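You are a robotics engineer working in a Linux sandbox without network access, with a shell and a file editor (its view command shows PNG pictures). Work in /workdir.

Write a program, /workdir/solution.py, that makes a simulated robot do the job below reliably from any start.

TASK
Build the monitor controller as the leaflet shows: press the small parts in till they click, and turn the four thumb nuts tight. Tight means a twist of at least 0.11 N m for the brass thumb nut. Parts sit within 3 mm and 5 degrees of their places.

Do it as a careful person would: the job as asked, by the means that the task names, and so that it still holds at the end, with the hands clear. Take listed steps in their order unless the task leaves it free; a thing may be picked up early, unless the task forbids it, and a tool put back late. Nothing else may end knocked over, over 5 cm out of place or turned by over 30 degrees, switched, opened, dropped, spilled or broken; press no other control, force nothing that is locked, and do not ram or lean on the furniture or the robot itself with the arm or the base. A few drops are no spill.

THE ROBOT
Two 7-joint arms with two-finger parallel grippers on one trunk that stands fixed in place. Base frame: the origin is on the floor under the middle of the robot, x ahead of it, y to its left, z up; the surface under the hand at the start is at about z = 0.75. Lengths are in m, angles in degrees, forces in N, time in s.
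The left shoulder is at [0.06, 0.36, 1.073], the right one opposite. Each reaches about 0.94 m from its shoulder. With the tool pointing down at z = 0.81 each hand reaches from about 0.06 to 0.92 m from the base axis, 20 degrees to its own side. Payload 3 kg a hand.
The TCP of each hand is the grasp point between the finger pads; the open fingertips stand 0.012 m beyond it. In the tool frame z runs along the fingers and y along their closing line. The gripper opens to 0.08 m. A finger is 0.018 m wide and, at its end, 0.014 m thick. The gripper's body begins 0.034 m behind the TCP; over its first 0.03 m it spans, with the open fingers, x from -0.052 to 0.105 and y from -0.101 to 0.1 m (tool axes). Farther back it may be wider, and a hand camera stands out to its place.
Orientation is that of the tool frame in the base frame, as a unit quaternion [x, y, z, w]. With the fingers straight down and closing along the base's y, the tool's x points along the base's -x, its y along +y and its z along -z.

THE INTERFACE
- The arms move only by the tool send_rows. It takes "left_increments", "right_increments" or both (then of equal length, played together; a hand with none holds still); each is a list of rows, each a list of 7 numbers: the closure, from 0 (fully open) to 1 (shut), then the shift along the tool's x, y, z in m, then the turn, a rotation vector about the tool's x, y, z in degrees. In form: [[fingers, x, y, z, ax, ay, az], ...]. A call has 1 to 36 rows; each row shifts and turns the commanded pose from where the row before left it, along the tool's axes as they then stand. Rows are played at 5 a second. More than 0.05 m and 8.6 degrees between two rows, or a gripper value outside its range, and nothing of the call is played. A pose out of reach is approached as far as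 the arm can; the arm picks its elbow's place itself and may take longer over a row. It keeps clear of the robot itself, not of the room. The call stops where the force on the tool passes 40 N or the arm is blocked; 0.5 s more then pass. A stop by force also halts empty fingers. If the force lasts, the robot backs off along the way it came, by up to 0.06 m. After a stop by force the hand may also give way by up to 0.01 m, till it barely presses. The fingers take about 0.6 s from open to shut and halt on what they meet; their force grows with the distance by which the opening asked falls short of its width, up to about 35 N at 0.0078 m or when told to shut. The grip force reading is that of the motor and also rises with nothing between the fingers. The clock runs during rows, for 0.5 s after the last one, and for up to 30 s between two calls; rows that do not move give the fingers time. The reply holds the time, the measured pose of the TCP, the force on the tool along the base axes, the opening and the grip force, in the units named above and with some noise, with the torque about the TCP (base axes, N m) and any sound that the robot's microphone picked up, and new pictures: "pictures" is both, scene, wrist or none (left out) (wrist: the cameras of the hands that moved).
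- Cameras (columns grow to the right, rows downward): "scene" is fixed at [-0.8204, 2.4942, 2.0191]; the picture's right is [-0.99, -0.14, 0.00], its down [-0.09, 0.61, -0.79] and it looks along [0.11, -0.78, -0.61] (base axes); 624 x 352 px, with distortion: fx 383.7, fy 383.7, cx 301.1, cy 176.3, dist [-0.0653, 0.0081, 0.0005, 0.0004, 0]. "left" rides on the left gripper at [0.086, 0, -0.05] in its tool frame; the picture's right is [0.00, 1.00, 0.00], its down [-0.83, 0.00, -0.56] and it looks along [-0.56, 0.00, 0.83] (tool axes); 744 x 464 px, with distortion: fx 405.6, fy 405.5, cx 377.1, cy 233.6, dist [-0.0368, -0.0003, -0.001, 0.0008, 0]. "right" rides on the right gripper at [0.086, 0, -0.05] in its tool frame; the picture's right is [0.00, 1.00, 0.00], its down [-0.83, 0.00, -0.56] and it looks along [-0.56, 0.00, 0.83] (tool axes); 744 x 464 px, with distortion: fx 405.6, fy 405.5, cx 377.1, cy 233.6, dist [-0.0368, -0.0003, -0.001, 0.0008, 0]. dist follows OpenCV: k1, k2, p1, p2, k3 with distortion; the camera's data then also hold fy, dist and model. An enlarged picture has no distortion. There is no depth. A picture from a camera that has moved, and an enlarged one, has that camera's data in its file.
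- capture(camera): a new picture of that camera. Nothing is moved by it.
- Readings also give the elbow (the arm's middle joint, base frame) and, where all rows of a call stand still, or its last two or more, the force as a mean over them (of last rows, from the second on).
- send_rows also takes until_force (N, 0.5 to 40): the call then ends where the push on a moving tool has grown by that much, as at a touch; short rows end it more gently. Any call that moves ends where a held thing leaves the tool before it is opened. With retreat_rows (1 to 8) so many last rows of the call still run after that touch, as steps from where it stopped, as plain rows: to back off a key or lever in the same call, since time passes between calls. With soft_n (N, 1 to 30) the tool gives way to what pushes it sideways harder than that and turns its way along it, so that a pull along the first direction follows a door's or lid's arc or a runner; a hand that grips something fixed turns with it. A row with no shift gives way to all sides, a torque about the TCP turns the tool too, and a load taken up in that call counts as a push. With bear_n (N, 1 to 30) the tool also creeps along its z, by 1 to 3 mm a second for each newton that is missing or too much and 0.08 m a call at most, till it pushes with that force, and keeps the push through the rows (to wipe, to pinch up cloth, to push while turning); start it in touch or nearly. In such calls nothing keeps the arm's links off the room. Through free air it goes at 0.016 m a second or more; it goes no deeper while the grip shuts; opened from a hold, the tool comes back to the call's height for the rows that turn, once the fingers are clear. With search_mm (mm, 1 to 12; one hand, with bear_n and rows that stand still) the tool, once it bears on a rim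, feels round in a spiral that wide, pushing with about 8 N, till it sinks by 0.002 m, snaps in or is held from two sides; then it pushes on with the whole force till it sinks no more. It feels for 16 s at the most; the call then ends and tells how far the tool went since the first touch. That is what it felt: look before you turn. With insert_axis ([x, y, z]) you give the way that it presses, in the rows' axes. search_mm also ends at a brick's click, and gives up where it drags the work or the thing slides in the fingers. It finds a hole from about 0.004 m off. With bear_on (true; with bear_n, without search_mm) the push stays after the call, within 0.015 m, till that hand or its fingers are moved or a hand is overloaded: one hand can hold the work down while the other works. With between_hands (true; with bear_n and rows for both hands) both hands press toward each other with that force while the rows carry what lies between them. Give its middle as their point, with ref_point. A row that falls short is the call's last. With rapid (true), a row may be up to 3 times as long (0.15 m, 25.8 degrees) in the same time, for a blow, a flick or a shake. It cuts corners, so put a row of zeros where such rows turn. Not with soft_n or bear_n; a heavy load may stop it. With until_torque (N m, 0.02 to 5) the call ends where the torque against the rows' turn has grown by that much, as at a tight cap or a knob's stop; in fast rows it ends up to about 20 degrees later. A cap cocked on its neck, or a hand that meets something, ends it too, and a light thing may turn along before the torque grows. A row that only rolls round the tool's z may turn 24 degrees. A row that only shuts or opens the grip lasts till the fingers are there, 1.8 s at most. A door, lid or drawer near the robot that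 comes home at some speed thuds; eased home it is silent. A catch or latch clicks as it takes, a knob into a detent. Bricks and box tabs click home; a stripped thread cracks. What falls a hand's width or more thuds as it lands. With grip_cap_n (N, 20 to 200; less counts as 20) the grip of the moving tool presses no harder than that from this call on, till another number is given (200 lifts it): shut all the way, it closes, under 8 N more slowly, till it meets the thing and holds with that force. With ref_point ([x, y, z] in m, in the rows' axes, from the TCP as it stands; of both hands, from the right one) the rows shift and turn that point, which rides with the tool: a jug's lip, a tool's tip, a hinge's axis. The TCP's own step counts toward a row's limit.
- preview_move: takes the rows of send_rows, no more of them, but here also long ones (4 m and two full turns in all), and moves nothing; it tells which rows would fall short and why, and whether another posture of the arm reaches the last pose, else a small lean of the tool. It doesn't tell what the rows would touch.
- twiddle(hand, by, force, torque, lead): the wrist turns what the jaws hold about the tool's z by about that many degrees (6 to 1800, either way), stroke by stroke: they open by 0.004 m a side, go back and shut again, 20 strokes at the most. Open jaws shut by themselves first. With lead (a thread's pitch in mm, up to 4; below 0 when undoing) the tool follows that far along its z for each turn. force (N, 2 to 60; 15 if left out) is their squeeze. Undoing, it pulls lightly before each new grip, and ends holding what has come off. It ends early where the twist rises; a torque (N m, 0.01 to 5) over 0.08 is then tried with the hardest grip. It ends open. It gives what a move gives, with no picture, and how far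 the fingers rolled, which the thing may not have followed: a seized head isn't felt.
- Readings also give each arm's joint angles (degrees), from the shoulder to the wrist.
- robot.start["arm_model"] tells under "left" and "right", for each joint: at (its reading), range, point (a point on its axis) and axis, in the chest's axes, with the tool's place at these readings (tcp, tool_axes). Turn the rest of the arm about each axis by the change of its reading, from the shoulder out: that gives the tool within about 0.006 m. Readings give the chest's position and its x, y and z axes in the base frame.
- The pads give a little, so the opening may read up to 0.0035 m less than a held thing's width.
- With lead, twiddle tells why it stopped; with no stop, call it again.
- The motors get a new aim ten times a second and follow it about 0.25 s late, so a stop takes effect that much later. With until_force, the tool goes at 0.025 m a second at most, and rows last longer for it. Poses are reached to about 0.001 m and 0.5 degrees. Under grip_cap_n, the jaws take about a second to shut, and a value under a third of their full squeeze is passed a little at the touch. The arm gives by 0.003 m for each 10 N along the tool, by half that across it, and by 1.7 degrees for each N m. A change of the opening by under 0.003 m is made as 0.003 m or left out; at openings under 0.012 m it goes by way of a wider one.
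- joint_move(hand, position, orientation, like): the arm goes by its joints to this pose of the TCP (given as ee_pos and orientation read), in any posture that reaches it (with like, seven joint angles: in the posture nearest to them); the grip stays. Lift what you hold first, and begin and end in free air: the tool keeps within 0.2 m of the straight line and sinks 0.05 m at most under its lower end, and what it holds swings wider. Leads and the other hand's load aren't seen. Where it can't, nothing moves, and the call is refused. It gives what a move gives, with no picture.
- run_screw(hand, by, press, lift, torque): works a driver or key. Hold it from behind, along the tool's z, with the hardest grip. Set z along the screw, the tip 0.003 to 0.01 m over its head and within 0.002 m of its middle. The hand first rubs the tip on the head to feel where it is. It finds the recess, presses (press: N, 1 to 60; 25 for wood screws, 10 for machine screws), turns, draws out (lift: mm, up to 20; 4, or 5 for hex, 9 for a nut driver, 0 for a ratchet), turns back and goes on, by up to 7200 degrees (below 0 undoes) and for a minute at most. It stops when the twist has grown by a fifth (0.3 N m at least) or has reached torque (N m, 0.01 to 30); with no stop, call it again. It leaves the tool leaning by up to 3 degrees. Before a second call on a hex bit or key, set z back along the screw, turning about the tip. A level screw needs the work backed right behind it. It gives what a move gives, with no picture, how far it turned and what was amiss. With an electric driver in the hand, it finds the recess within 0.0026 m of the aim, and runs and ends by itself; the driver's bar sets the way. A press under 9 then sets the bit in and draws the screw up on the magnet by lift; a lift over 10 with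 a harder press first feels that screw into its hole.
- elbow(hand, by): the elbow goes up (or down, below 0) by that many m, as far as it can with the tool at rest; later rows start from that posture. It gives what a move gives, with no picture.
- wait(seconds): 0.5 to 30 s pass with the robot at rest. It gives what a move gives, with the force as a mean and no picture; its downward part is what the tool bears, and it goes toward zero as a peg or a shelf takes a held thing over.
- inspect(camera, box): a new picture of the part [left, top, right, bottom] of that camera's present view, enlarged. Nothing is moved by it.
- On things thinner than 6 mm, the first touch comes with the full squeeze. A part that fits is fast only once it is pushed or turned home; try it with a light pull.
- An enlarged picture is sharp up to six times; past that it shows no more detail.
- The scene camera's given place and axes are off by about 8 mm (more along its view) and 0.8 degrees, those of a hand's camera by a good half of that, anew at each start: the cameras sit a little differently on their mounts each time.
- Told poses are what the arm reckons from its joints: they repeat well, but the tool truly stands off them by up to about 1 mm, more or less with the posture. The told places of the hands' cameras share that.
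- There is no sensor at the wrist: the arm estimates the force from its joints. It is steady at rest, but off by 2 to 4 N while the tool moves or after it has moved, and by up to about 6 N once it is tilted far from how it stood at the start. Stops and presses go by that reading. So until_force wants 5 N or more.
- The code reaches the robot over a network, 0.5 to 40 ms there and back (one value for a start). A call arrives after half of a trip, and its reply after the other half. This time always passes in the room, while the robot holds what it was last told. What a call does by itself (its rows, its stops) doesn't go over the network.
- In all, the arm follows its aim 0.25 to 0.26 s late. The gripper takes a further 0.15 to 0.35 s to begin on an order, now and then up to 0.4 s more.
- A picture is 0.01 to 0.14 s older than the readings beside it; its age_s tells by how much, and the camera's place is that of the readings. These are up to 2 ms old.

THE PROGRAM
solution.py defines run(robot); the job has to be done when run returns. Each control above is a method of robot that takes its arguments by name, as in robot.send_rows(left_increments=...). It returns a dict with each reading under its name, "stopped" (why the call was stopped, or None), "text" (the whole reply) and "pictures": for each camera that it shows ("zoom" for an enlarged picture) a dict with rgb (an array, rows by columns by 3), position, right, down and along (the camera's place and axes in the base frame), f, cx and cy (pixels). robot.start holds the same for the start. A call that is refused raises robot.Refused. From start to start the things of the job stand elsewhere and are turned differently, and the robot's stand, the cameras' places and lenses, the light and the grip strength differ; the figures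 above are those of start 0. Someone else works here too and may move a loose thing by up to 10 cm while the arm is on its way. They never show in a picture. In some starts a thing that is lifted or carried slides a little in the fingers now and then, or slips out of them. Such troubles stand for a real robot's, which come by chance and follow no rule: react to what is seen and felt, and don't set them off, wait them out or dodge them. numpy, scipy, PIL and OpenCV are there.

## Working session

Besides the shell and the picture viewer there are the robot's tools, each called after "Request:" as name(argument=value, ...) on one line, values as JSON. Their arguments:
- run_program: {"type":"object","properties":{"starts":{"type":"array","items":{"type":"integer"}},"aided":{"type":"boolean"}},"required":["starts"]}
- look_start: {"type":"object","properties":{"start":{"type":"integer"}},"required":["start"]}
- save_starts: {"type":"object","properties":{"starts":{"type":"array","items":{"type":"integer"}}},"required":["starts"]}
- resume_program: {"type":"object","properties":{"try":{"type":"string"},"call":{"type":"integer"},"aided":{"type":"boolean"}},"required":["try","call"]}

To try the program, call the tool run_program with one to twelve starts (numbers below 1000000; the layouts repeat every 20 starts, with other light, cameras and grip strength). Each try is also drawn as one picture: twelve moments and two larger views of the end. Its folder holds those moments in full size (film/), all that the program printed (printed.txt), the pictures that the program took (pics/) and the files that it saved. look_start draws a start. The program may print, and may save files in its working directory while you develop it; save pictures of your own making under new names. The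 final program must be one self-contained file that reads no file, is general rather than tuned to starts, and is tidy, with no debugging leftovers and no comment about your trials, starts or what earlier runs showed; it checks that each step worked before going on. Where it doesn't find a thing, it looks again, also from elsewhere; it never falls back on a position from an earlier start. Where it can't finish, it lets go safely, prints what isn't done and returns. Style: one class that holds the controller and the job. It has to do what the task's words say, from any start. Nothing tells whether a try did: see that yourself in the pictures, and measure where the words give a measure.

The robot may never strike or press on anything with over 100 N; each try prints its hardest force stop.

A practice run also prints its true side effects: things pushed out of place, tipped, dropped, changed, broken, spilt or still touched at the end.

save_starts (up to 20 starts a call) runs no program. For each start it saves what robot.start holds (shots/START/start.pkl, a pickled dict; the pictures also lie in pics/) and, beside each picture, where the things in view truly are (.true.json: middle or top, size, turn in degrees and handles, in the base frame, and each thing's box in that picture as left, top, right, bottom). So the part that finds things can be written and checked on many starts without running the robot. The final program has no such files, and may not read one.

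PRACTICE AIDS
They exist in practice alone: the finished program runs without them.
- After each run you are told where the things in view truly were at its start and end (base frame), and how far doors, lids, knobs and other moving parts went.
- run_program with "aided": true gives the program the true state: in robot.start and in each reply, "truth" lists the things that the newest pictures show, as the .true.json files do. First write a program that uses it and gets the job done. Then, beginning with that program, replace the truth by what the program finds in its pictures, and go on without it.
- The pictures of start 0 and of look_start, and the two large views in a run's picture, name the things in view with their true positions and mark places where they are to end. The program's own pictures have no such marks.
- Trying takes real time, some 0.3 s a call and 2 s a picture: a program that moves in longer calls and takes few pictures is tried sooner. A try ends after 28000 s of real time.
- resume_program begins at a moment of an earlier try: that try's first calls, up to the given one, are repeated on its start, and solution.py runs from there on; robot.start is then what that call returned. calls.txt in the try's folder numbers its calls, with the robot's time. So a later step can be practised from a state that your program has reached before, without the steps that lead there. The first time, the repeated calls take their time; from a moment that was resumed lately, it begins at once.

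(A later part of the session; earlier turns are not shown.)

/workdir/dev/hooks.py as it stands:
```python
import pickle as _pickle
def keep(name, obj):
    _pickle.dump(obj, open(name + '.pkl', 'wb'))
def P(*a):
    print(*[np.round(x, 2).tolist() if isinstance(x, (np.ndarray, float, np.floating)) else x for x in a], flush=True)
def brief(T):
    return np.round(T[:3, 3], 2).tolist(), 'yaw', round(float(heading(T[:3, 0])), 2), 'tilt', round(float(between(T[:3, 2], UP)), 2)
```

```bash
cd /workdir && cat mk.py && cat src/00_head.py src/10_shapes.py
```

```text
import sys,glob
s=''.join(open(f).read() for f in sorted(glob.glob('/workdir/src/*.py')))
open('/workdir/core.py','w').write(s)
if len(sys.argv)>1: s+='\n\n'+open('/workdir/dev/hooks.py').read()+''.join('\n\n'+open(f).read() for f in sys.argv[1:])
open('/workdir/solution.py','w').write(s)
"""Builds the monitor controller with two arms and their hand cameras.

Lengths are in mm, angles in degrees, forces in N. A pose is a 4 x 4 matrix, in the robot's
base frame unless its name says otherwise.
"""
from functools import cache
from itertools import product
from types import SimpleNamespace as Record

import cv2
import numpy as np
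from scipy.ndimage import median_filter
from scipy.optimize import least_squares
from scipy.spatial import ConvexHull
from scipy.spatial.transform import Rotation


def shift(x=0.0, y=0.0, z=0.0):
    pose = np.eye(4)
    pose[:3, 3] = x, y, z
    return pose


def turn(x=0.0, y=0.0, z=0.0):
    """The pose of a rotation vector."""
    pose = np.eye(4)
    pose[:3, :3] = cv2.Rodrigues(np.radians([x, y, z], dtype=float))[0]
    return pose


def inverse(pose):
    back = np.eye(4)
    back[:3, :3] = pose[:3, :3].T
    back[:3, 3] = -pose[:3, :3].T @ pose[:3, 3]
    return back


def apply(pose, points):
    return np.asarray(points, float) @ pose[:3, :3].T + pose[:3, 3]


def placed(pose, point):
    """The same orientation at another point."""
    return shift(*(np.asarray(point) - pose[:3, 3])) @ pose


def rotation_vector(pose):
    return Rotation.from_matrix(pose[:3, :3]).as_rotvec(degrees=True)


def norm(vectors):
    return np.linalg.norm(vectors, axis=-1)


def unit(vectors):
    return vectors / (norm(vectors)[..., None] + 1e-12)


def heading(vector):
    return np.degrees(np.arctan2(vector[1], vector[0]))


def wrap(angle, period=360):
    return (angle + period / 2) % period - period / 2


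def between(a, b):
    """The angle between two directions."""
    return np.degrees(np.arccos(np.clip(unit(np.asarray(a, float)) @ unit(np.asarray(b, float)), -1, 1)))


def swing(a, b):
    """The shortest turn that takes direction a to direction b."""
    return turn(*(unit(np.cross(a, b)) * between(a, b)))


UP = np.array([0.0, 0.0, 1.0])
DOWN = turn(y=180)
TABLE = 750.0
MAT = TABLE + 7.0
TIP = 11.7
SIDE = {"left": 1, "right": -1}
OTHER = {"left": "right", "right": "left"}
CAMERA = shift(86, 0, -50) @ turn(y=-34.2) @ turn(z=90)


# Shapes: each thing is a few convex solids, each of one paint.

COLOURS = [  # paint, then its hue, saturation and value in a picture that is balanced on the mat
    ("mat", (188, 216.5), (0.22, 2), (14, 999)),
    ("green", (85, 155), (0.14, 2), (20, 999)),
    ("brass", (30, 50), (0.45, 2), (14, 999)),
    ("brass", (45, 78), (0.3, 2), (14, 999)),
    ("red", (-32, 11), (0.48, 2), (20, 999)),
    ("blue", (216.5, 245), (0.33, 2), (14, 999)),
    ("orange", (12, 30), (0.55, 2), (45, 999)),
    ("yellow", (36, 55), (0.5, 2), (25, 999)),
    ("black", (-99, 999), (-1, 2), (-99, 47)),
    ("black", (-99, 999), (-1, 0.22), (-99, 72)),
    ("white", (-99, 70), (-1, 0.42), (66, 999)),
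    ("white", (-99, 999), (-1, 0.15), (66, 999)),
    ("pink", (-18, 14), (0.17, 0.5), (55, 999)),
]
PAINTS = [*dict.fromkeys(colour[0] for colour in COLOURS), "light", "dark"]


def solid(paint, foot, top, rounded=False, smooth=False):
    """The convex solid between two polygons that run anticlockwise.

    The upright edges of a rounded solid, and all edges of a smooth one, show only in its outline.
    """
    foot, top = np.asarray(foot, float), np.asarray(top, float)
    after = np.roll(np.arange(len(foot)), -1)
    sides = unit(np.cross(foot[after] - foot, top - foot))
    up = unit(np.cross(foot[1] - foot[0], foot[2] - foot[1]))
    edges, faces = [], []
    for i, j in enumerate(after):
        edges += [(foot[i], foot[j], sides[i], -up, smooth), (top[i], top[j], sides[i], up, smooth),
                  (foot[j], top[j], sides[i], sides[j], smooth or rounded)]
        faces += [(foot[i], foot[j], top[j]), (foot[i], top[j], top[i]),
                  (top[i], top[j], top.mean(0)), (foot[j], foot[i], foot.mean(0))]
    normals = np.vstack([sides, up, -up])
    offsets = (normals * np.vstack([foot, top[0], foot[0]])).sum(1)
    return Record(paint=PAINTS.index(paint), corners=np.vstack([foot, top]), edges=edges,
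                  faces=np.array(faces), planes=np.c_[normals, offsets])


def block(paint, size, z, at=(0, 0), top_size=None, smooth=False):
    square = np.array([[-0.5, -0.5], [0.5, -0.5], [0.5, 0.5], [-0.5, 0.5]])
    return solid(paint, np.c_[square * size + at, [z[0]] * 4], np.c_[square * (top_size or size) + at, [z[1]] * 4],
                 smooth=smooth)


def rod(paint, diameter, z, at=(0, 0), sides=24):
    angles = np.arange(sides) * 2 * np.pi / sides
    ring = np.c_[np.cos(angles), np.sin(angles)] * diameter / 2 + at
    return solid(paint, np.c_[ring, [z[0]] * sides], np.c_[ring, [z[1]] * sides], rounded=sides > 6)


def shape(step, *solids, sheer=0.05):
    """Joins solids, with samples about a step apart along their edges and twice that on their faces.

    The solids hide only what lies deeper than sheer behind them.
    """
    corners = np.vstack([one.corners for one in solids])
    form = Record(planes=np.vstack([one.planes for one in solids]), sheer=sheer, paint=solids[0].paint,
                  firsts=np.cumsum([0] + [len(one.planes) for one in solids[:-1]]), corners=corners,
                  middle=(corners.min(0) + corners.max(0)) / 2, size=np.ptp(corners, axis=0))
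    rows = []
    for one in solids:
        for start, end, left, right, smooth in one.edges:
            count = int(norm(end - start) / step + 0.5) or int(norm(end - start) > 0.4)
            rows += [[*(start + (end - start) * (k + 0.5) / count), *unit(end - start), *left, *right, smooth,
                      one.paint] for k in range(count)]
    rows = np.array(rows)
    form.edge = Record(point=rows[:, :3], along=rows[:, 3:6], left=rows[:, 6:9], right=rows[:, 9:12],
                       smooth=rows[:, 12] > 0, paint=rows[:, 13].astype(int))
    faces = np.vstack([one.faces for one in solids])
    paints = np.concatenate([[one.paint] * len(one.faces) for one in solids])
    spans = np.cross(faces[:, 1] - faces[:, 0], faces[:, 2] - faces[:, 0])
    tally = np.cumsum(norm(spans)) / 2
    chosen = np.searchsorted(tally, np.arange(step ** 2, tally[-1], 2 * step ** 2))
    points = (faces[chosen] * np.random.default_rng(0).dirichlet(np.ones(3), len(chosen))[..., None]).sum(1)
    outer = distance(form, np.eye(4), points + unit(spans[chosen]) * 0.02) > 0
    form.skin = Record(point=points[outer], normal=unit(spans[chosen])[outer], paint=paints[chosen][outer])
    return form


def hides(form, pose, eye, points):
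    """Whether a shape lies between the eye and each of the points."""
    back = inverse(pose)
    planes = form.planes.astype(np.float32)
    start = np.float32(apply(back, points)) @ planes[:, :3].T - planes[:, 3] + form.sheer
    slope = np.float32(apply(back, eye)) @ planes[:, :3].T - planes[:, 3] + form.sheer - start
    crossing = -start / np.where(slope == 0, 1e-9, slope)
    enter = np.maximum.reduceat(np.where(slope < 0, crossing, 0), form.firsts, axis=1)
    leave = np.minimum.reduceat(np.where(slope >= 0, crossing, 1), form.firsts, axis=1)
    return (enter < leave).any(1)


def distance(form, pose, points):
    """About how far each point lies outside a shape; below 0 it lies inside."""
    beyond = apply(inverse(pose), points) @ form.planes[:, :3].T - form.planes[:, 3]
    return np.maximum.reduceat(beyond, form.firsts, axis=1).min(1)
```

```bash
cd /workdir && cat src/15_parts.py src/20_vision.py
```

```text
# The kit. A part's z points up as it is built in; a small part's origin is the middle of its underside.

STUDS = list(product((-63, 63), (-22, 22)))
STUD_TOP = 55.0
BOARD_TOP = 16.6
EITHER_WAY = [np.eye(4), turn(z=180)]
CUBE_WAYS = np.array([turn(*way) for way in Rotation.create_group("O").as_rotvec(degrees=True)])
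ANY_WAY = [turn(z=angle) for angle in range(0, 360, 15)]


def module_shape(paint, width):
    return shape(1, block(paint, (width - 0.2, 5.2), (5.7, 21.6)), block("brass", (width - 4.9, 2.4), (0, 5.7)),
                 block("black", (0.61 * width - 3, 0.2), (11.6, 17.8), (0, -3)))


def bore(diameter, z, at=(0, 0), paint="dark"):
    return rod(paint, diameter, (z, z + 0.03), at, sides=12)


FORMS = {
    "base": shape(
        3, block("white", (168.6, 83), (7.3, 7.8)), block("black", (130, 44), (0, 7.3)),
        *[rod("brass", 9, (7.8, 15), at, sides=6) for at in STUDS],
        *[rod("white", 4, (15, STUD_TOP - 1), at, sides=10) for at in STUDS]),
    "board": shape(
        2.5, block("green", (140, 58), (-1.6, 0)), block("white", (26.5, 26.5), (0, 5), (-12, 3)),
        block("black", (21.5, 21.5), (5, 5.03), (-12, 3), smooth=True),
        block("black", (15.9, 7.2), (0, 7), (-46, 4)), block("white", (21, 7.4), (0, 7), (20, 3)),
        block("orange", (19.4, 6.6), (0, 7), (54, 4)), block("green", (10.9, 8.9), (0, 7), (42.5, 20.5)),
        block("blue", (30.7, 10.7), (0, 12.4), (-26, -23.5)), block("white", (14.2, 10.5), (0, 6), (6, -23.5)),
        block("black", (8.6, 12.6), (0, 10.8), (34, -22.5)),
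        *[bore(9.6, 0, at, "brass") for at in STUDS], *[bore(5.1, 0.03, at) for at in STUDS]),
    "heat sink": shape(
        1.5, block("black", (21.8, 21.8), (0, 2.7), smooth=True),
        *[block(paint, (1.08, 21.8), z, ((k - 3.5) * 2.96, 0), smooth=True)
          for k in range(8) for paint, z in (("black", (2.7, 16.7)), ("light", (16.7, 16.73)))]),
    "red module": module_shape("red", 16),
    "blue module": module_shape("blue", 21),
    "fuse": shape(1, block("orange", (18.9, 4.3), (6.3, 16.7)), block("orange", (19.4, 5.7), (16.7, 18.7)),
                  *[block("white", (5.3, 0.3), (0, 6.3), (x, 0)) for x in (-4.6, 4.6)]),
    "jumper": shape(1, block("yellow", (10, 8.4), (5.7, 21.8), top_size=(11, 6.2)),
                    block("black", (6.9, 4.8), (0, 5.7))),
    "spacer": shape(2, rod("white", 12.1, (0.3, 27.7)), bore(5, 27.3), bore(5, 0.7), sheer=0.8),
    "cover": shape(2.5, block("dark", (146, 58), (0, 3), smooth=True),
                   *[bore(5.3, 1.5, at, "mat") for at in STUDS], sheer=2),
    "nut": shape(2, rod("brass", 18.5, (5.5, 11.3)), rod("brass", 9, (0.2, 5.5)), bore(4.6, 11.3), bore(4.4, 0.5),
                 sheer=0.8),
}
COUNTS = {name: 4 if name in ("spacer", "nut") else 1 for name in FORMS}
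TWINS = {
    "base": EITHER_WAY, "board": [np.eye(4)], "heat sink": EITHER_WAY, "red module": [np.eye(4)],
    "blue module": [np.eye(4)], "fuse": EITHER_WAY, "jumper": EITHER_WAY, "nut": ANY_WAY,
    "spacer": ANY_WAY + [way @ shift(z=28) @ turn(x=180) for way in ANY_WAY],
    "cover": EITHER_WAY + [way @ shift(z=3) @ turn(x=180) for way in EITHER_WAY],
}
HEAT_SINK_HULL = shape(1.5, block("black", (21.8, 21.8), (0, 16.7), smooth=True))
MAT_FORM = shape(10, block("mat", (320, 640), (-7, 0)))
LEAFLET_FORM = shape(10, block("white", (3, 420), (0, 297), smooth=True))


# Vision: a view is a picture with the pose of its camera and the hand that hides some of it.

def paint_maps(rgb):
    """How well each pixel matches each paint, from 0 to 1; light and dark have no bounds."""
    hue, saturation, value = cv2.split(cv2.cvtColor(rgb, cv2.COLOR_RGB2HSV))
    channels = (((hue + 60) % 360 - 60, 4), (saturation, 0.1), (value, 14))
    maps = np.zeros((len(PAINTS),) + hue.shape, np.float32)
    for paint, *ranges in COLOURS:
        match = 1
        for (channel, blur), (low, high) in zip(channels, ranges):
            match = match * np.clip(np.minimum(channel - low, high - channel) / blur + 0.5, 0, 1)
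        maps[PAINTS.index(paint)] = np.maximum(maps[PAINTS.index(paint)], match)
    maps[-1] = np.log(110 / (value + 12)) / 0.2 + 0.5
    maps[-2] = 5 - maps[-1]
    return maps.transpose(1, 2, 0)


def make_view(picture, tool, mount, gain, hand_form):
    """Its levels hold the colours, the paint shares and, last, where the hand isn't in the way."""
    rgb = cv2.GaussianBlur(picture["rgb"].astype(np.float32), (0, 0), 0.7) * np.float32(gain)
    centre = np.array([picture["cx"], picture["cy"]])
    pixels = np.dstack(np.meshgrid(np.arange(4, rgb.shape[1], 8), np.arange(4, rgb.shape[0], 8)))
    rays = np.dstack([(pixels - centre) / picture["f"], np.ones(pixels.shape[:2])])
    hidden = hides(hand_form, np.eye(4), mount[:3, 3], apply(mount, 300 * rays.reshape(-1, 3)))
    free = cv2.resize(cv2.erode(np.float32(~hidden).reshape(pixels.shape[:2]), None), rgb.shape[1::-1])
    free[:8] = free[-8:] = free[:, :8] = free[:, -8:] = 0
    levels = [np.dstack([rgb, paint_maps(rgb), free])]
    while len(levels) < 5:
        levels.append(cv2.pyrDown(levels[-1]))
    return Record(rgb=rgb, levels=levels, focal=picture["f"], centre=centre, tool=tool, eye=tool @ mount,
                  hand=(hand_form, tool), screens=[])


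def project(view, points):
    local = apply(inverse(view.eye), points)
    return local[..., :2] / np.maximum(local[..., 2:], 1) * view.focal + view.centre


def sample(view, pixels, level=0):
    """The colours and paint shares at some pixels (rows by columns by 2)."""
    return cv2.remap(view.levels[level], np.float32(pixels / 2 ** level), None, cv2.INTER_LINEAR,
                     borderMode=cv2.BORDER_REPLICATE)


def in_sight(view, form, pose, points):
    """The indices of those points of a shape that the picture shows."""
    pixels = project(view, points)
    shown = np.flatnonzero(((pixels > 2) & (pixels < np.array(view.rgb.shape[1::-1]) - 3)).all(1))
    for screen in [(form, pose), view.hand, *view.screens]:
        shown = shown[~hides(*screen, view.eye[:3, 3], points[shown])]
    return shown


def trace(view, form, pose, reach):
    """Looks for each visible edge of a shape within reach of where the pose puts it.

    Gives, per sample, its place, the direction across it, the gap to the edge found and its strength.
    """
    edge = form.edge
    rays = apply(inverse(pose), view.eye[:3, 3]) - edge.point
    left, right = (rays * edge.left).sum(1) > 0, (rays * edge.right).sum(1) > 0
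    used = np.flatnonzero((left != right) | (left & ~edge.smooth))
    used = used[in_sight(view, form, pose, apply(pose, edge.point[used]))]
    if len(used) < 3:
        return np.zeros((0, 9))
    points = apply(pose, edge.point[used])
    across = unit(np.cross(rays[used], edge.along[used]))
    across *= np.sign((across * (edge.left + edge.right)[used]).sum(1, keepdims=True) + 1e-9)
    across = across @ pose[:3, :3].T
    flat = across @ view.eye[:3, :2]
    pixel_size = apply(inverse(view.eye), points)[:, 2] / view.focal * norm(flat)
    stride = max(reach / np.median(pixel_size) / 8, 0.8)
    steps = np.arange(-10, 11)
    line = sample(view, project(view, points)[:, None] + unit(flat)[:, None] * (steps * stride)[:, None],
                  int(np.clip(np.log2(stride) + 0.3, 0, 4)))
    rows = np.arange(len(used))
    colour, paint = line[..., :3], line[rows, :, 3 + edge.paint[used]]
    change = colour[:, 2:] - colour[:, :-2]
    change = norm(2 * change - change.mean(2, keepdims=True))
    strength = change[:, 1:-1] / ((colour[:, 4:] + colour[:, :-4]).mean(2) / 2 + 25)
    strength = strength ** 2 / (strength ** 2 + 0.2 ** 2)
    strength *= np.where((left != right)[used, None], 0.3 + 0.7 * np.clip(paint[:, :-4] - paint[:, 4:], 0, 1), 0.7)
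    strength *= (change[:, 1:-1] >= change[:, :-2]) & (change[:, 1:-1] >= change[:, 2:])
    best = np.argmax(strength * np.exp(-(steps[2:-2] * stride * pixel_size[:, None] / reach) ** 2), axis=1)
    before, at, after = (change[rows, best + k] for k in range(3))
    offset = steps[best + 2] + np.clip((after - before) / (2 * (2 * at - before - after) + 1e-6), -1, 1)
    return np.c_[points, across, offset * stride * pixel_size, strength[rows, best], pixel_size, used]


def trusts(found, reach):
    """The weight of each traced sample; a whole picture counts as a dozen or so measurements."""
    gap, strength, pixel_size = found[:, 6:9].T
    noise = 0.08 + 0.5 * pixel_size
    return strength / (1 + (gap / np.maximum(reach / 3, noise / 2)) ** 2) / noise ** 2 * 16 / (len(found) + 20)


def fit(views, form, pose, spread, reach=3.0, axes=np.eye(4), finest=0.3):
    """Moves a shape onto the edges in the views.

    spread is how far the first pose may be off: three shifts and three turns along the given axes.
    """
    stiffness = np.diag(1 / np.r_[spread[:3], np.radians(spread[3:])] ** 2)
    frame = np.kron(np.eye(2), axes[:3, :3])
    stiffness, moved = frame @ stiffness @ frame.T, np.zeros(6)
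    pixel_size = min(norm(apply(pose, form.middle) - view.eye[:3, 3]) / view.focal for view in views)
    finest = max(finest, 2 * pixel_size)
    for scale in [*np.geomspace(max(reach, finest), finest, 2 + int(3 * np.log2(max(reach / finest, 1)))), finest]:
        middle = apply(pose, form.middle)
        matrix, pull = stiffness.copy(), -stiffness @ moved
        for view in views:
            found = trace(view, form, pose, scale)
            levers = np.c_[found[:, 3:6], np.cross(found[:, :3] - middle, found[:, 3:6])]
            weighted = levers.T * trusts(found, scale) / (1 + scale / 0.6) ** 2 * 2.25
            matrix += weighted @ levers
            pull += weighted @ found[:, 6]
        step = np.linalg.solve(matrix, pull)
        moved += step
        pose = shift(*(middle + step[:3])) @ turn(*np.degrees(step[3:])) @ shift(*-middle) @ pose
    return pose
```

```bash
cd /workdir && cat src/25_search.py && cat dev/hooks.py && ls -la . dev tmp runs
```

```text
def agreement(views, form, pose):
    """How well a shape explains the views, from 0 to 1: by its outline, its inner edges and its paints."""
    sums = np.zeros((2, 3))
    for view in views:
        eye = view.eye[:3, 3]
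        size = norm(apply(pose, form.middle) - eye) / view.focal
        found = trace(view, form, pose, max(0.4, 2 * size))
        met = found[:, 7] / (1 + (found[:, 6] / (0.3 + size / 2)) ** 2)
        inner = hides(form, pose, eye, 2 * (found[:, :3] + 2 * found[:, 3:6]) - eye)
        points = apply(pose, form.skin.point)
        used = np.flatnonzero((unit(eye - points) * (form.skin.normal @ pose[:3, :3].T)).sum(1) > 0.25)
        used = used[in_sight(view, form, pose, points[used])]
        paints = sample(view, project(view, points)[:, None])[used, 0, 3 + form.skin.paint[used]]
        sums += np.transpose([(share.sum(), len(share)) for share in (met[~inner], met[inner], np.clip(paints, 0, 1))])
    return sums[0] / (sums[1] + 4)


def glance(views, form, poses, reach):
    """A quick, rough score for many poses of a shape."""
    edge, skin = form.edge, form.skin
    on_edge = np.random.default_rng(0).permutation(len(edge.point))[:260]
    on_skin = np.random.default_rng(0).permutation(len(skin.point))[:120]
    out = unit(edge.left + edge.right)[on_edge] * reach
    points = np.vstack([edge.point[on_edge] - out, edge.point[on_edge] + out, skin.point[on_skin]])
    channels = 3 + np.r_[edge.paint[on_edge], edge.paint[on_edge], skin.paint[on_skin]]
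    normals = np.vstack([edge.left[on_edge], edge.right[on_edge], skin.normal[on_skin]])
    offsets = (normals * np.vstack([edge.point[on_edge], edge.point[on_edge], skin.point[on_skin]])).sum(1)
    sums = np.zeros((4, len(poses)))
    for view in views:
        local = np.float32(inverse(view.eye) @ poses)
        level = int(np.clip(np.log2(reach * view.focal / np.median(norm(local[:, :3, 3]))) - 0.3, 0, 4))
        image = view.levels[level]
        x, y, z = (local[:, :3, :3] @ np.float32(points.T) + local[:, :3, 3:]).transpose(1, 0, 2)
        column, row = (np.clip((across / np.maximum(z, 1) * view.focal + middle) / 2 ** level + 0.5, 0, count - 1)
                       .astype(int) for across, middle, count in zip((x, y), view.centre, image.shape[1::-1]))
        inside, outside, paint = np.split(image[row, column, channels], [len(out), 2 * len(out)], axis=1)
        facing = -(local[:, :3, :3] * local[:, :3, 3:]).sum(1) @ normals.T > offsets
        left, right, front = np.split(facing, [len(out), 2 * len(out)], axis=1)
        free = np.split(image[row, column, -1], [len(out), 2 * len(out)], axis=1)
        rim, front = (left != right) * free[0] * free[1], front * free[2]
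        sums += [(rim * np.clip(inside - outside, -1, 1)).sum(1), rim.sum(1),
                 (front * np.clip(paint, 0, 1)).sum(1), front.sum(1)]
    return sums[0] / (sums[1] + 10) + 0.4 * sums[2] / (sums[3] + 10)


def mismatch(name, poses, pose):
    """About how far the surface of a part at each of some poses lies from where it is at one pose."""
    form, twins = FORMS[name], pose @ np.array(TWINS[name])
    traces = np.einsum("nij,tij->nt", poses[:, :3, :3], twins[:, :3, :3]).max(1)
    offsets = (poses - pose)[:, :3] @ np.r_[form.middle, 1]
    return norm(offsets) + np.sqrt(np.maximum(3 - traces, 0)) * norm(form.size) / 3


def distinct(name, poses, gap, count):
    """The first of these poses that differ by more than a gap."""
    chosen = []
    while len(poses) and len(chosen) < count:
        chosen.append(poses[0])
        poses = poses[mismatch(name, poses, poses[0]) > gap]
    return np.array(chosen)


@cache
def attitudes(name, level):
    """Ways that a part may lie, on one of its sides or anyhow. Large parts lie about level."""
    large = FORMS[name].size[0] > 50
    ups = [UP] if large else [up for up in product((0, 1, -1), repeat=3) if 0 < norm(up) <= (1 if level else 2)]
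    ways = [turn(z=yaw) @ (turn(x=180) if tuple(up) == (0, 0, -1) else swing(up, UP))
            for up in ups for yaw in range(0, 360, 6 if large else 15)]
    return distinct(name, np.array(ways) @ shift(*-FORMS[name].middle), 1, len(ways))


def climb(views, form, poses, start, freedom):
    """Improves rough poses by trial, within the freedom of three shifts and three turns; the best come first."""
    rng = np.random.default_rng(0)
    for spread in np.geomspace(start, 0.6, 6):
        steps = rng.normal(size=(len(poses), 12, 6)) * spread * 0.6 * freedom
        steps[:, 0] = 0
        turns = Rotation.from_rotvec(steps[..., 3:].reshape(-1, 3) * 2 / norm(form.size)).as_matrix()
        trials = np.tile(poses[:, None], (1, 12, 1, 1))
        trials[..., :3, :3] = turns.reshape(-1, 12, 3, 3) @ trials[..., :3, :3]
        trials[..., :3, 3] += steps[..., :3] + (poses[:, None, :3, :3] - trials[..., :3, :3]) @ form.middle
        scores = glance(views, form, trials.reshape(-1, 4, 4), max(spread, 1.2)).reshape(-1, 12)
        poses = trials[np.arange(len(poses)), scores.argmax(1)][np.argsort(-scores.max(1))]
    return poses


def grounded(form, poses, ground):
    """The same poses, raised or lowered till they touch a level."""
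    poses = np.array(poses)
    poses[..., 2, 3] = ground - (poses[..., 2, :3] @ form.corners.T).min(-1)
    return poses


def search(views, name, point, doubt, ground):
    """Poses of a part whose upper side is within doubt of a point: level on the ground, and free."""
    form, rough = FORMS[name], HEAT_SINK_HULL if name == "heat sink" else FORMS[name]
    start, found = max(doubt / 4, 2), []
    for level in (True, False):
        ways = attitudes(name, level)
        poses = np.tile(ways, (max(int(12 * doubt * (1 if level else 3)) // len(ways), 1) + 1, 1, 1))
        upward = np.maximum(poses[:, 2, :3] @ rough.skin.normal.T, 0) * (rough.skin.paint == rough.paint) + 1e-6
        anchors = upward @ rough.skin.point / upward.sum(1, keepdims=True)
        strays = np.random.default_rng(0).uniform(-1, 1, (len(poses), 3)) * [doubt, doubt, min(doubt, 6)]
        strays[:len(ways)] = 0
        poses[:, :3, 3] = point + strays - np.einsum("nij,nj->ni", poses[:, :3, :3], anchors)
        poses = grounded(form, poses, ground) if level else poses
        poses = distinct(name, poses[np.argsort(-glance(views, rough, poses, 1.3 * start))], start, 24)
        poses = distinct(name, climb(views, rough, poses, start, [1, 1, 0, 0, 0, 1] if level else 1), 3, 5)
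        spread = [6, 6, 0.2, 0.7, 0.7, 20] if level else [6, 6, 6, 20, 20, 20]
        if rough is not form:
            hull = fit(views, rough, poses[0], spread, 2) @ shift(*form.middle)
            poses = distinct(name, hull @ CUBE_WAYS @ shift(*-form.middle), 3, 12)
            poses = grounded(form, poses, ground) if level else poses
        for pose in poses:
            pose = fit(views, form, fit(views, rough, pose, spread, 2), spread, 0.9)
            found.append((agreement(views, form, pose), level, pose))
    return found


def best_views(views, point, count=4):
    """The nearest of the views that show a point."""
    shown = [view for view in views if sample(view, project(view, [[point]]), 3)[0, 0, -1] > 0.8]
    return sorted(shown, key=lambda view: norm(view.eye[:3, 3] - point) / view.focal)[:count]


def sweep(views, grid, height):
    """The mean of the views on a level grid of points, with how many of them see each point."""
    points = np.dstack([grid, np.full(grid.shape[:2], height)])
    total = 0
    for view in views:
        shown = sample(view, project(view, points), 1)
        total = total + np.dstack([shown[..., :-1] * shown[..., -1:], shown[..., -1]])
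    return total[..., 3:-1] / np.maximum(total[..., -1:], 1e-3), total[..., -1]


def sightings(views, names, low, high, cell=2.0):
    """For each kind of part, the points within a box where its paint stands out, the clearest first."""
    grid = np.dstack(np.meshgrid(*(np.arange(a, b, cell) for a, b in zip(low[:2], high[:2]))))
    heights = np.arange(low[2], high[2], 3.5)
    maps = {name: [] for name in names}
    for height in heights:
        paints, seen = sweep(views, grid, height)
        trust = np.clip(seen / 2, 0, 1)
        paints = np.dstack([np.clip(paints, 0, 1), paints[..., -1]])

        def blur(paint, width):
            return (cv2.GaussianBlur(paints[..., paint] * trust, (0, 0), width / cell)
                    / (cv2.GaussianBlur(trust, (0, 0), width / cell) + 1e-3))

        for name in names:
            paint, width = FORMS[name].paint, np.sqrt(np.prod(np.sort(FORMS[name].size)[1:])) / 4
            contrast = blur(paint, width) - blur(paint, 2.5 * width)
            if name == "spacer":
                contrast = np.maximum(contrast, 0.5 * (blur(-1, 1) - blur(-1, 3)) * blur(paint, 4) ** 2)
            maps[name].append(contrast * trust)
    found = {}
    for name, stack in maps.items():
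        stack = np.array(stack)
        best = stack.max(0)
        rows, columns = np.nonzero((best >= cv2.dilate(best, np.ones((7, 7)))) & (best > 0.08))
        order = np.argsort(-best[rows, columns])
        found[name] = np.c_[grid[rows, columns], heights[stack.argmax(0)[rows, columns]], best[rows, columns]][order]
    return found


import pickle as _pickle
def keep(name, obj):
    _pickle.dump(obj, open(name + '.pkl', 'wb'))
def P(*a):
    print(*[np.round(x, 2).tolist() if isinstance(x, (np.ndarray, float, np.floating)) else x for x in a], flush=True)
def brief(T):
    return np.round(T[:3, 3], 2).tolist(), 'yaw', round(float(heading(T[:3, 0])), 2), 'tilt', round(float(between(T[:3, 2], UP)), 2)
.:
total 104
drwxr-xr-x  9 agent agent  4096 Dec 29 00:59 .
drwxr-xr-x 22 root  root   4096 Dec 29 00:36 ..
-rw-r--r--  1 agent agent 26388 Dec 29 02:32 core.py
drwxr-xr-x  2 agent agent  4096 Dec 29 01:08 dev
-rw-r--r--  1 agent agent   290 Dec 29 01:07 mk.py
drwxr-xr-x  2 agent agent  4096 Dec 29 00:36 pics
drwxr-xr-x 34 agent agent  4096 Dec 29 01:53 runs
drwxr-xr-x 22 agent agent  4096 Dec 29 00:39 shots
-rw-r--r--  1 agent agent 26388 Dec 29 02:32 solution.py
drwxr-xr-x  2 agent agent  4096 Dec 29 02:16 src
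drwxr-xr-x  3 agent agent  4096 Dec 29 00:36 start0
drwxr-xr-x  2 agent agent  4096 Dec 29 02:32 tmp

dev:
total 24
drwxr-xr-x 2 agent agent 4096 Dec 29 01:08 .
drwxr-xr-x 9 agent agent 4096 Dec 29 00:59 ..
-rw-r--r-- 1 agent agent 2642 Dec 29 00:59 collect.py
-rw-r--r-- 1 agent agent 3748 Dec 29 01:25 h.py
-rw-r--r-- 1 agent agent  372 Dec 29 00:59 hooks.py
-rw-r--r-- 1 agent agent  595 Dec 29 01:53 t1.py

runs:
total 136
drwxr-xr-x 34 agent agent 4096 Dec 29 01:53 .
drwxr-xr-x  9 agent agent 4096 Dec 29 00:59 ..
drwxr-xr-x  3 agent agent 4096 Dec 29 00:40 002_start1
drwxr-xr-x  4 agent agent 4096 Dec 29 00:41 003_start0
drwxr-xr-x  4 agent agent 4096 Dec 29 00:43 004_start0
drwxr-xr-x  4 agent agent 4096 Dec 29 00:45 005_start7
drwxr-xr-x  4 agent agent 4096 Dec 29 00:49 006_start7
drwxr-xr-x  4 agent agent 4096 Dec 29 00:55 007_start7
drwxr-xr-x  4 agent agent 4096 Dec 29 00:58 008_start7
drwxr-xr-x  4 agent agent 4096 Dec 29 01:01 009_start20
drwxr-xr-x  4 agent agent 4096 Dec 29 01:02 009_start21
drwxr-xr-x  4 agent agent 4096 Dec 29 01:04 010_start22
drwxr-xr-x  4 agent agent 4096 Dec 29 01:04 010_start23
drwxr-xr-x  4 agent agent 4096 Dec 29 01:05 010_start24
drwxr-xr-x  4 agent agent 4096 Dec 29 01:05 010_start26
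drwxr-xr-x  4 agent agent 4096 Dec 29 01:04 010_start28
drwxr-xr-x  4 agent agent 4096 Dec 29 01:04 010_start30
drwxr-xr-x  4 agent agent 4096 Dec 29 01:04 010_start36
drwxr-xr-x  4 agent agent 4096 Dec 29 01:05 010_start38
drwxr-xr-x  4 agent agent 4096 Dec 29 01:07 011_start7
drwxr-xr-x  4 agent agent 4096 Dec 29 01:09 012_start7
drwxr-xr-x  4 agent agent 4096 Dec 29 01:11 013_start7
drwxr-xr-x  4 agent agent 4096 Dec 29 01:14 014_start7
drwxr-xr-x  4 agent agent 4096 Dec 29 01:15 015_start7
drwxr-xr-x  4 agent agent 4096 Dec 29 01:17 016_start7
drwxr-xr-x  4 agent agent 4096 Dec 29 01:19 017_start7
drwxr-xr-x  4 agent agent 4096 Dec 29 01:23 018_start7
drwxr-xr-x  3 agent agent 4096 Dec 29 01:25 019_start7
drwxr-xr-x  4 agent agent 4096 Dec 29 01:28 020_start7
drwxr-xr-x  4 agent agent 4096 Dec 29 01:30 021_start7
drwxr-xr-x  4 agent agent 4096 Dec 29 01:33 022_start7
drwxr-xr-x  4 agent agent 4096 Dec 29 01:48 023_start7
drwxr-xr-x  4 agent agent 4096 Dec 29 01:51 024_start8
drwxr-xr-x  4 agent agent 4096 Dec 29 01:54 025_start7

tmp:
total 4612
drwxr-xr-x 2 agent agent    4096 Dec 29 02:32 .
drwxr-xr-x 9 agent agent    4096 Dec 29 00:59 ..
-rw-r--r-- 1 agent agent  167054 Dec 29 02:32 R.pkl
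-rw-r--r-- 1 agent agent   58116 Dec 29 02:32 Z.pkl
-rw-r--r-- 1 agent agent    1541 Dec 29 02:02 a.py
-rw-r--r-- 1 agent agent   49235 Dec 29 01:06 allT.pkl
-rw-r--r-- 1 agent agent    7773 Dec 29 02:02 cal.pkl
-rw-r--r-- 1 agent agent    1371 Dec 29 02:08 d1.py
-rw-r--r-- 1 agent agent    1198 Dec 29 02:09 d2.py
-rw-r--r-- 1 agent agent    1600 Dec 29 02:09 d3.py
-rw-r--r-- 1 agent agent    1387 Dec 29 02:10 d4.py
-rw-r--r-- 1 agent agent     727 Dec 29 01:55 data.py
-rw-r--r-- 1 agent agent    1887 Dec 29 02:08 dims.py
-rw-r--r-- 1 agent agent    3149 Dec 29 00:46 lib0.py
-rw-r--r-- 1 agent agent  771241 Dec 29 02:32 m.png
-rw-r--r-- 1 agent agent 2865297 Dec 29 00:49 m2.png
-rw-r--r-- 1 agent agent     688 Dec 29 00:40 mont.py
-rw-r--r-- 1 agent agent  710091 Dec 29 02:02 ortho.png
-rw-r--r-- 1 agent agent     949 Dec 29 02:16 s1.py
-rw-r--r-- 1 agent agent     525 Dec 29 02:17 s2.py
-rw-r--r-- 1 agent agent    1807 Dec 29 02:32 s3.py
-rw-r--r-- 1 agent agent    1752 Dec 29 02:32 s4.py
-rw-r--r-- 1 agent agent    1122 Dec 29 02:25 s5.py
-rw-r--r-- 1 agent agent    1309 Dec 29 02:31 s6.py
-rw-r--r-- 1 agent agent     922 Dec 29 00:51 v0.py
-rw-r--r-- 1 agent agent    2926 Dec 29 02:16 v1.py
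```

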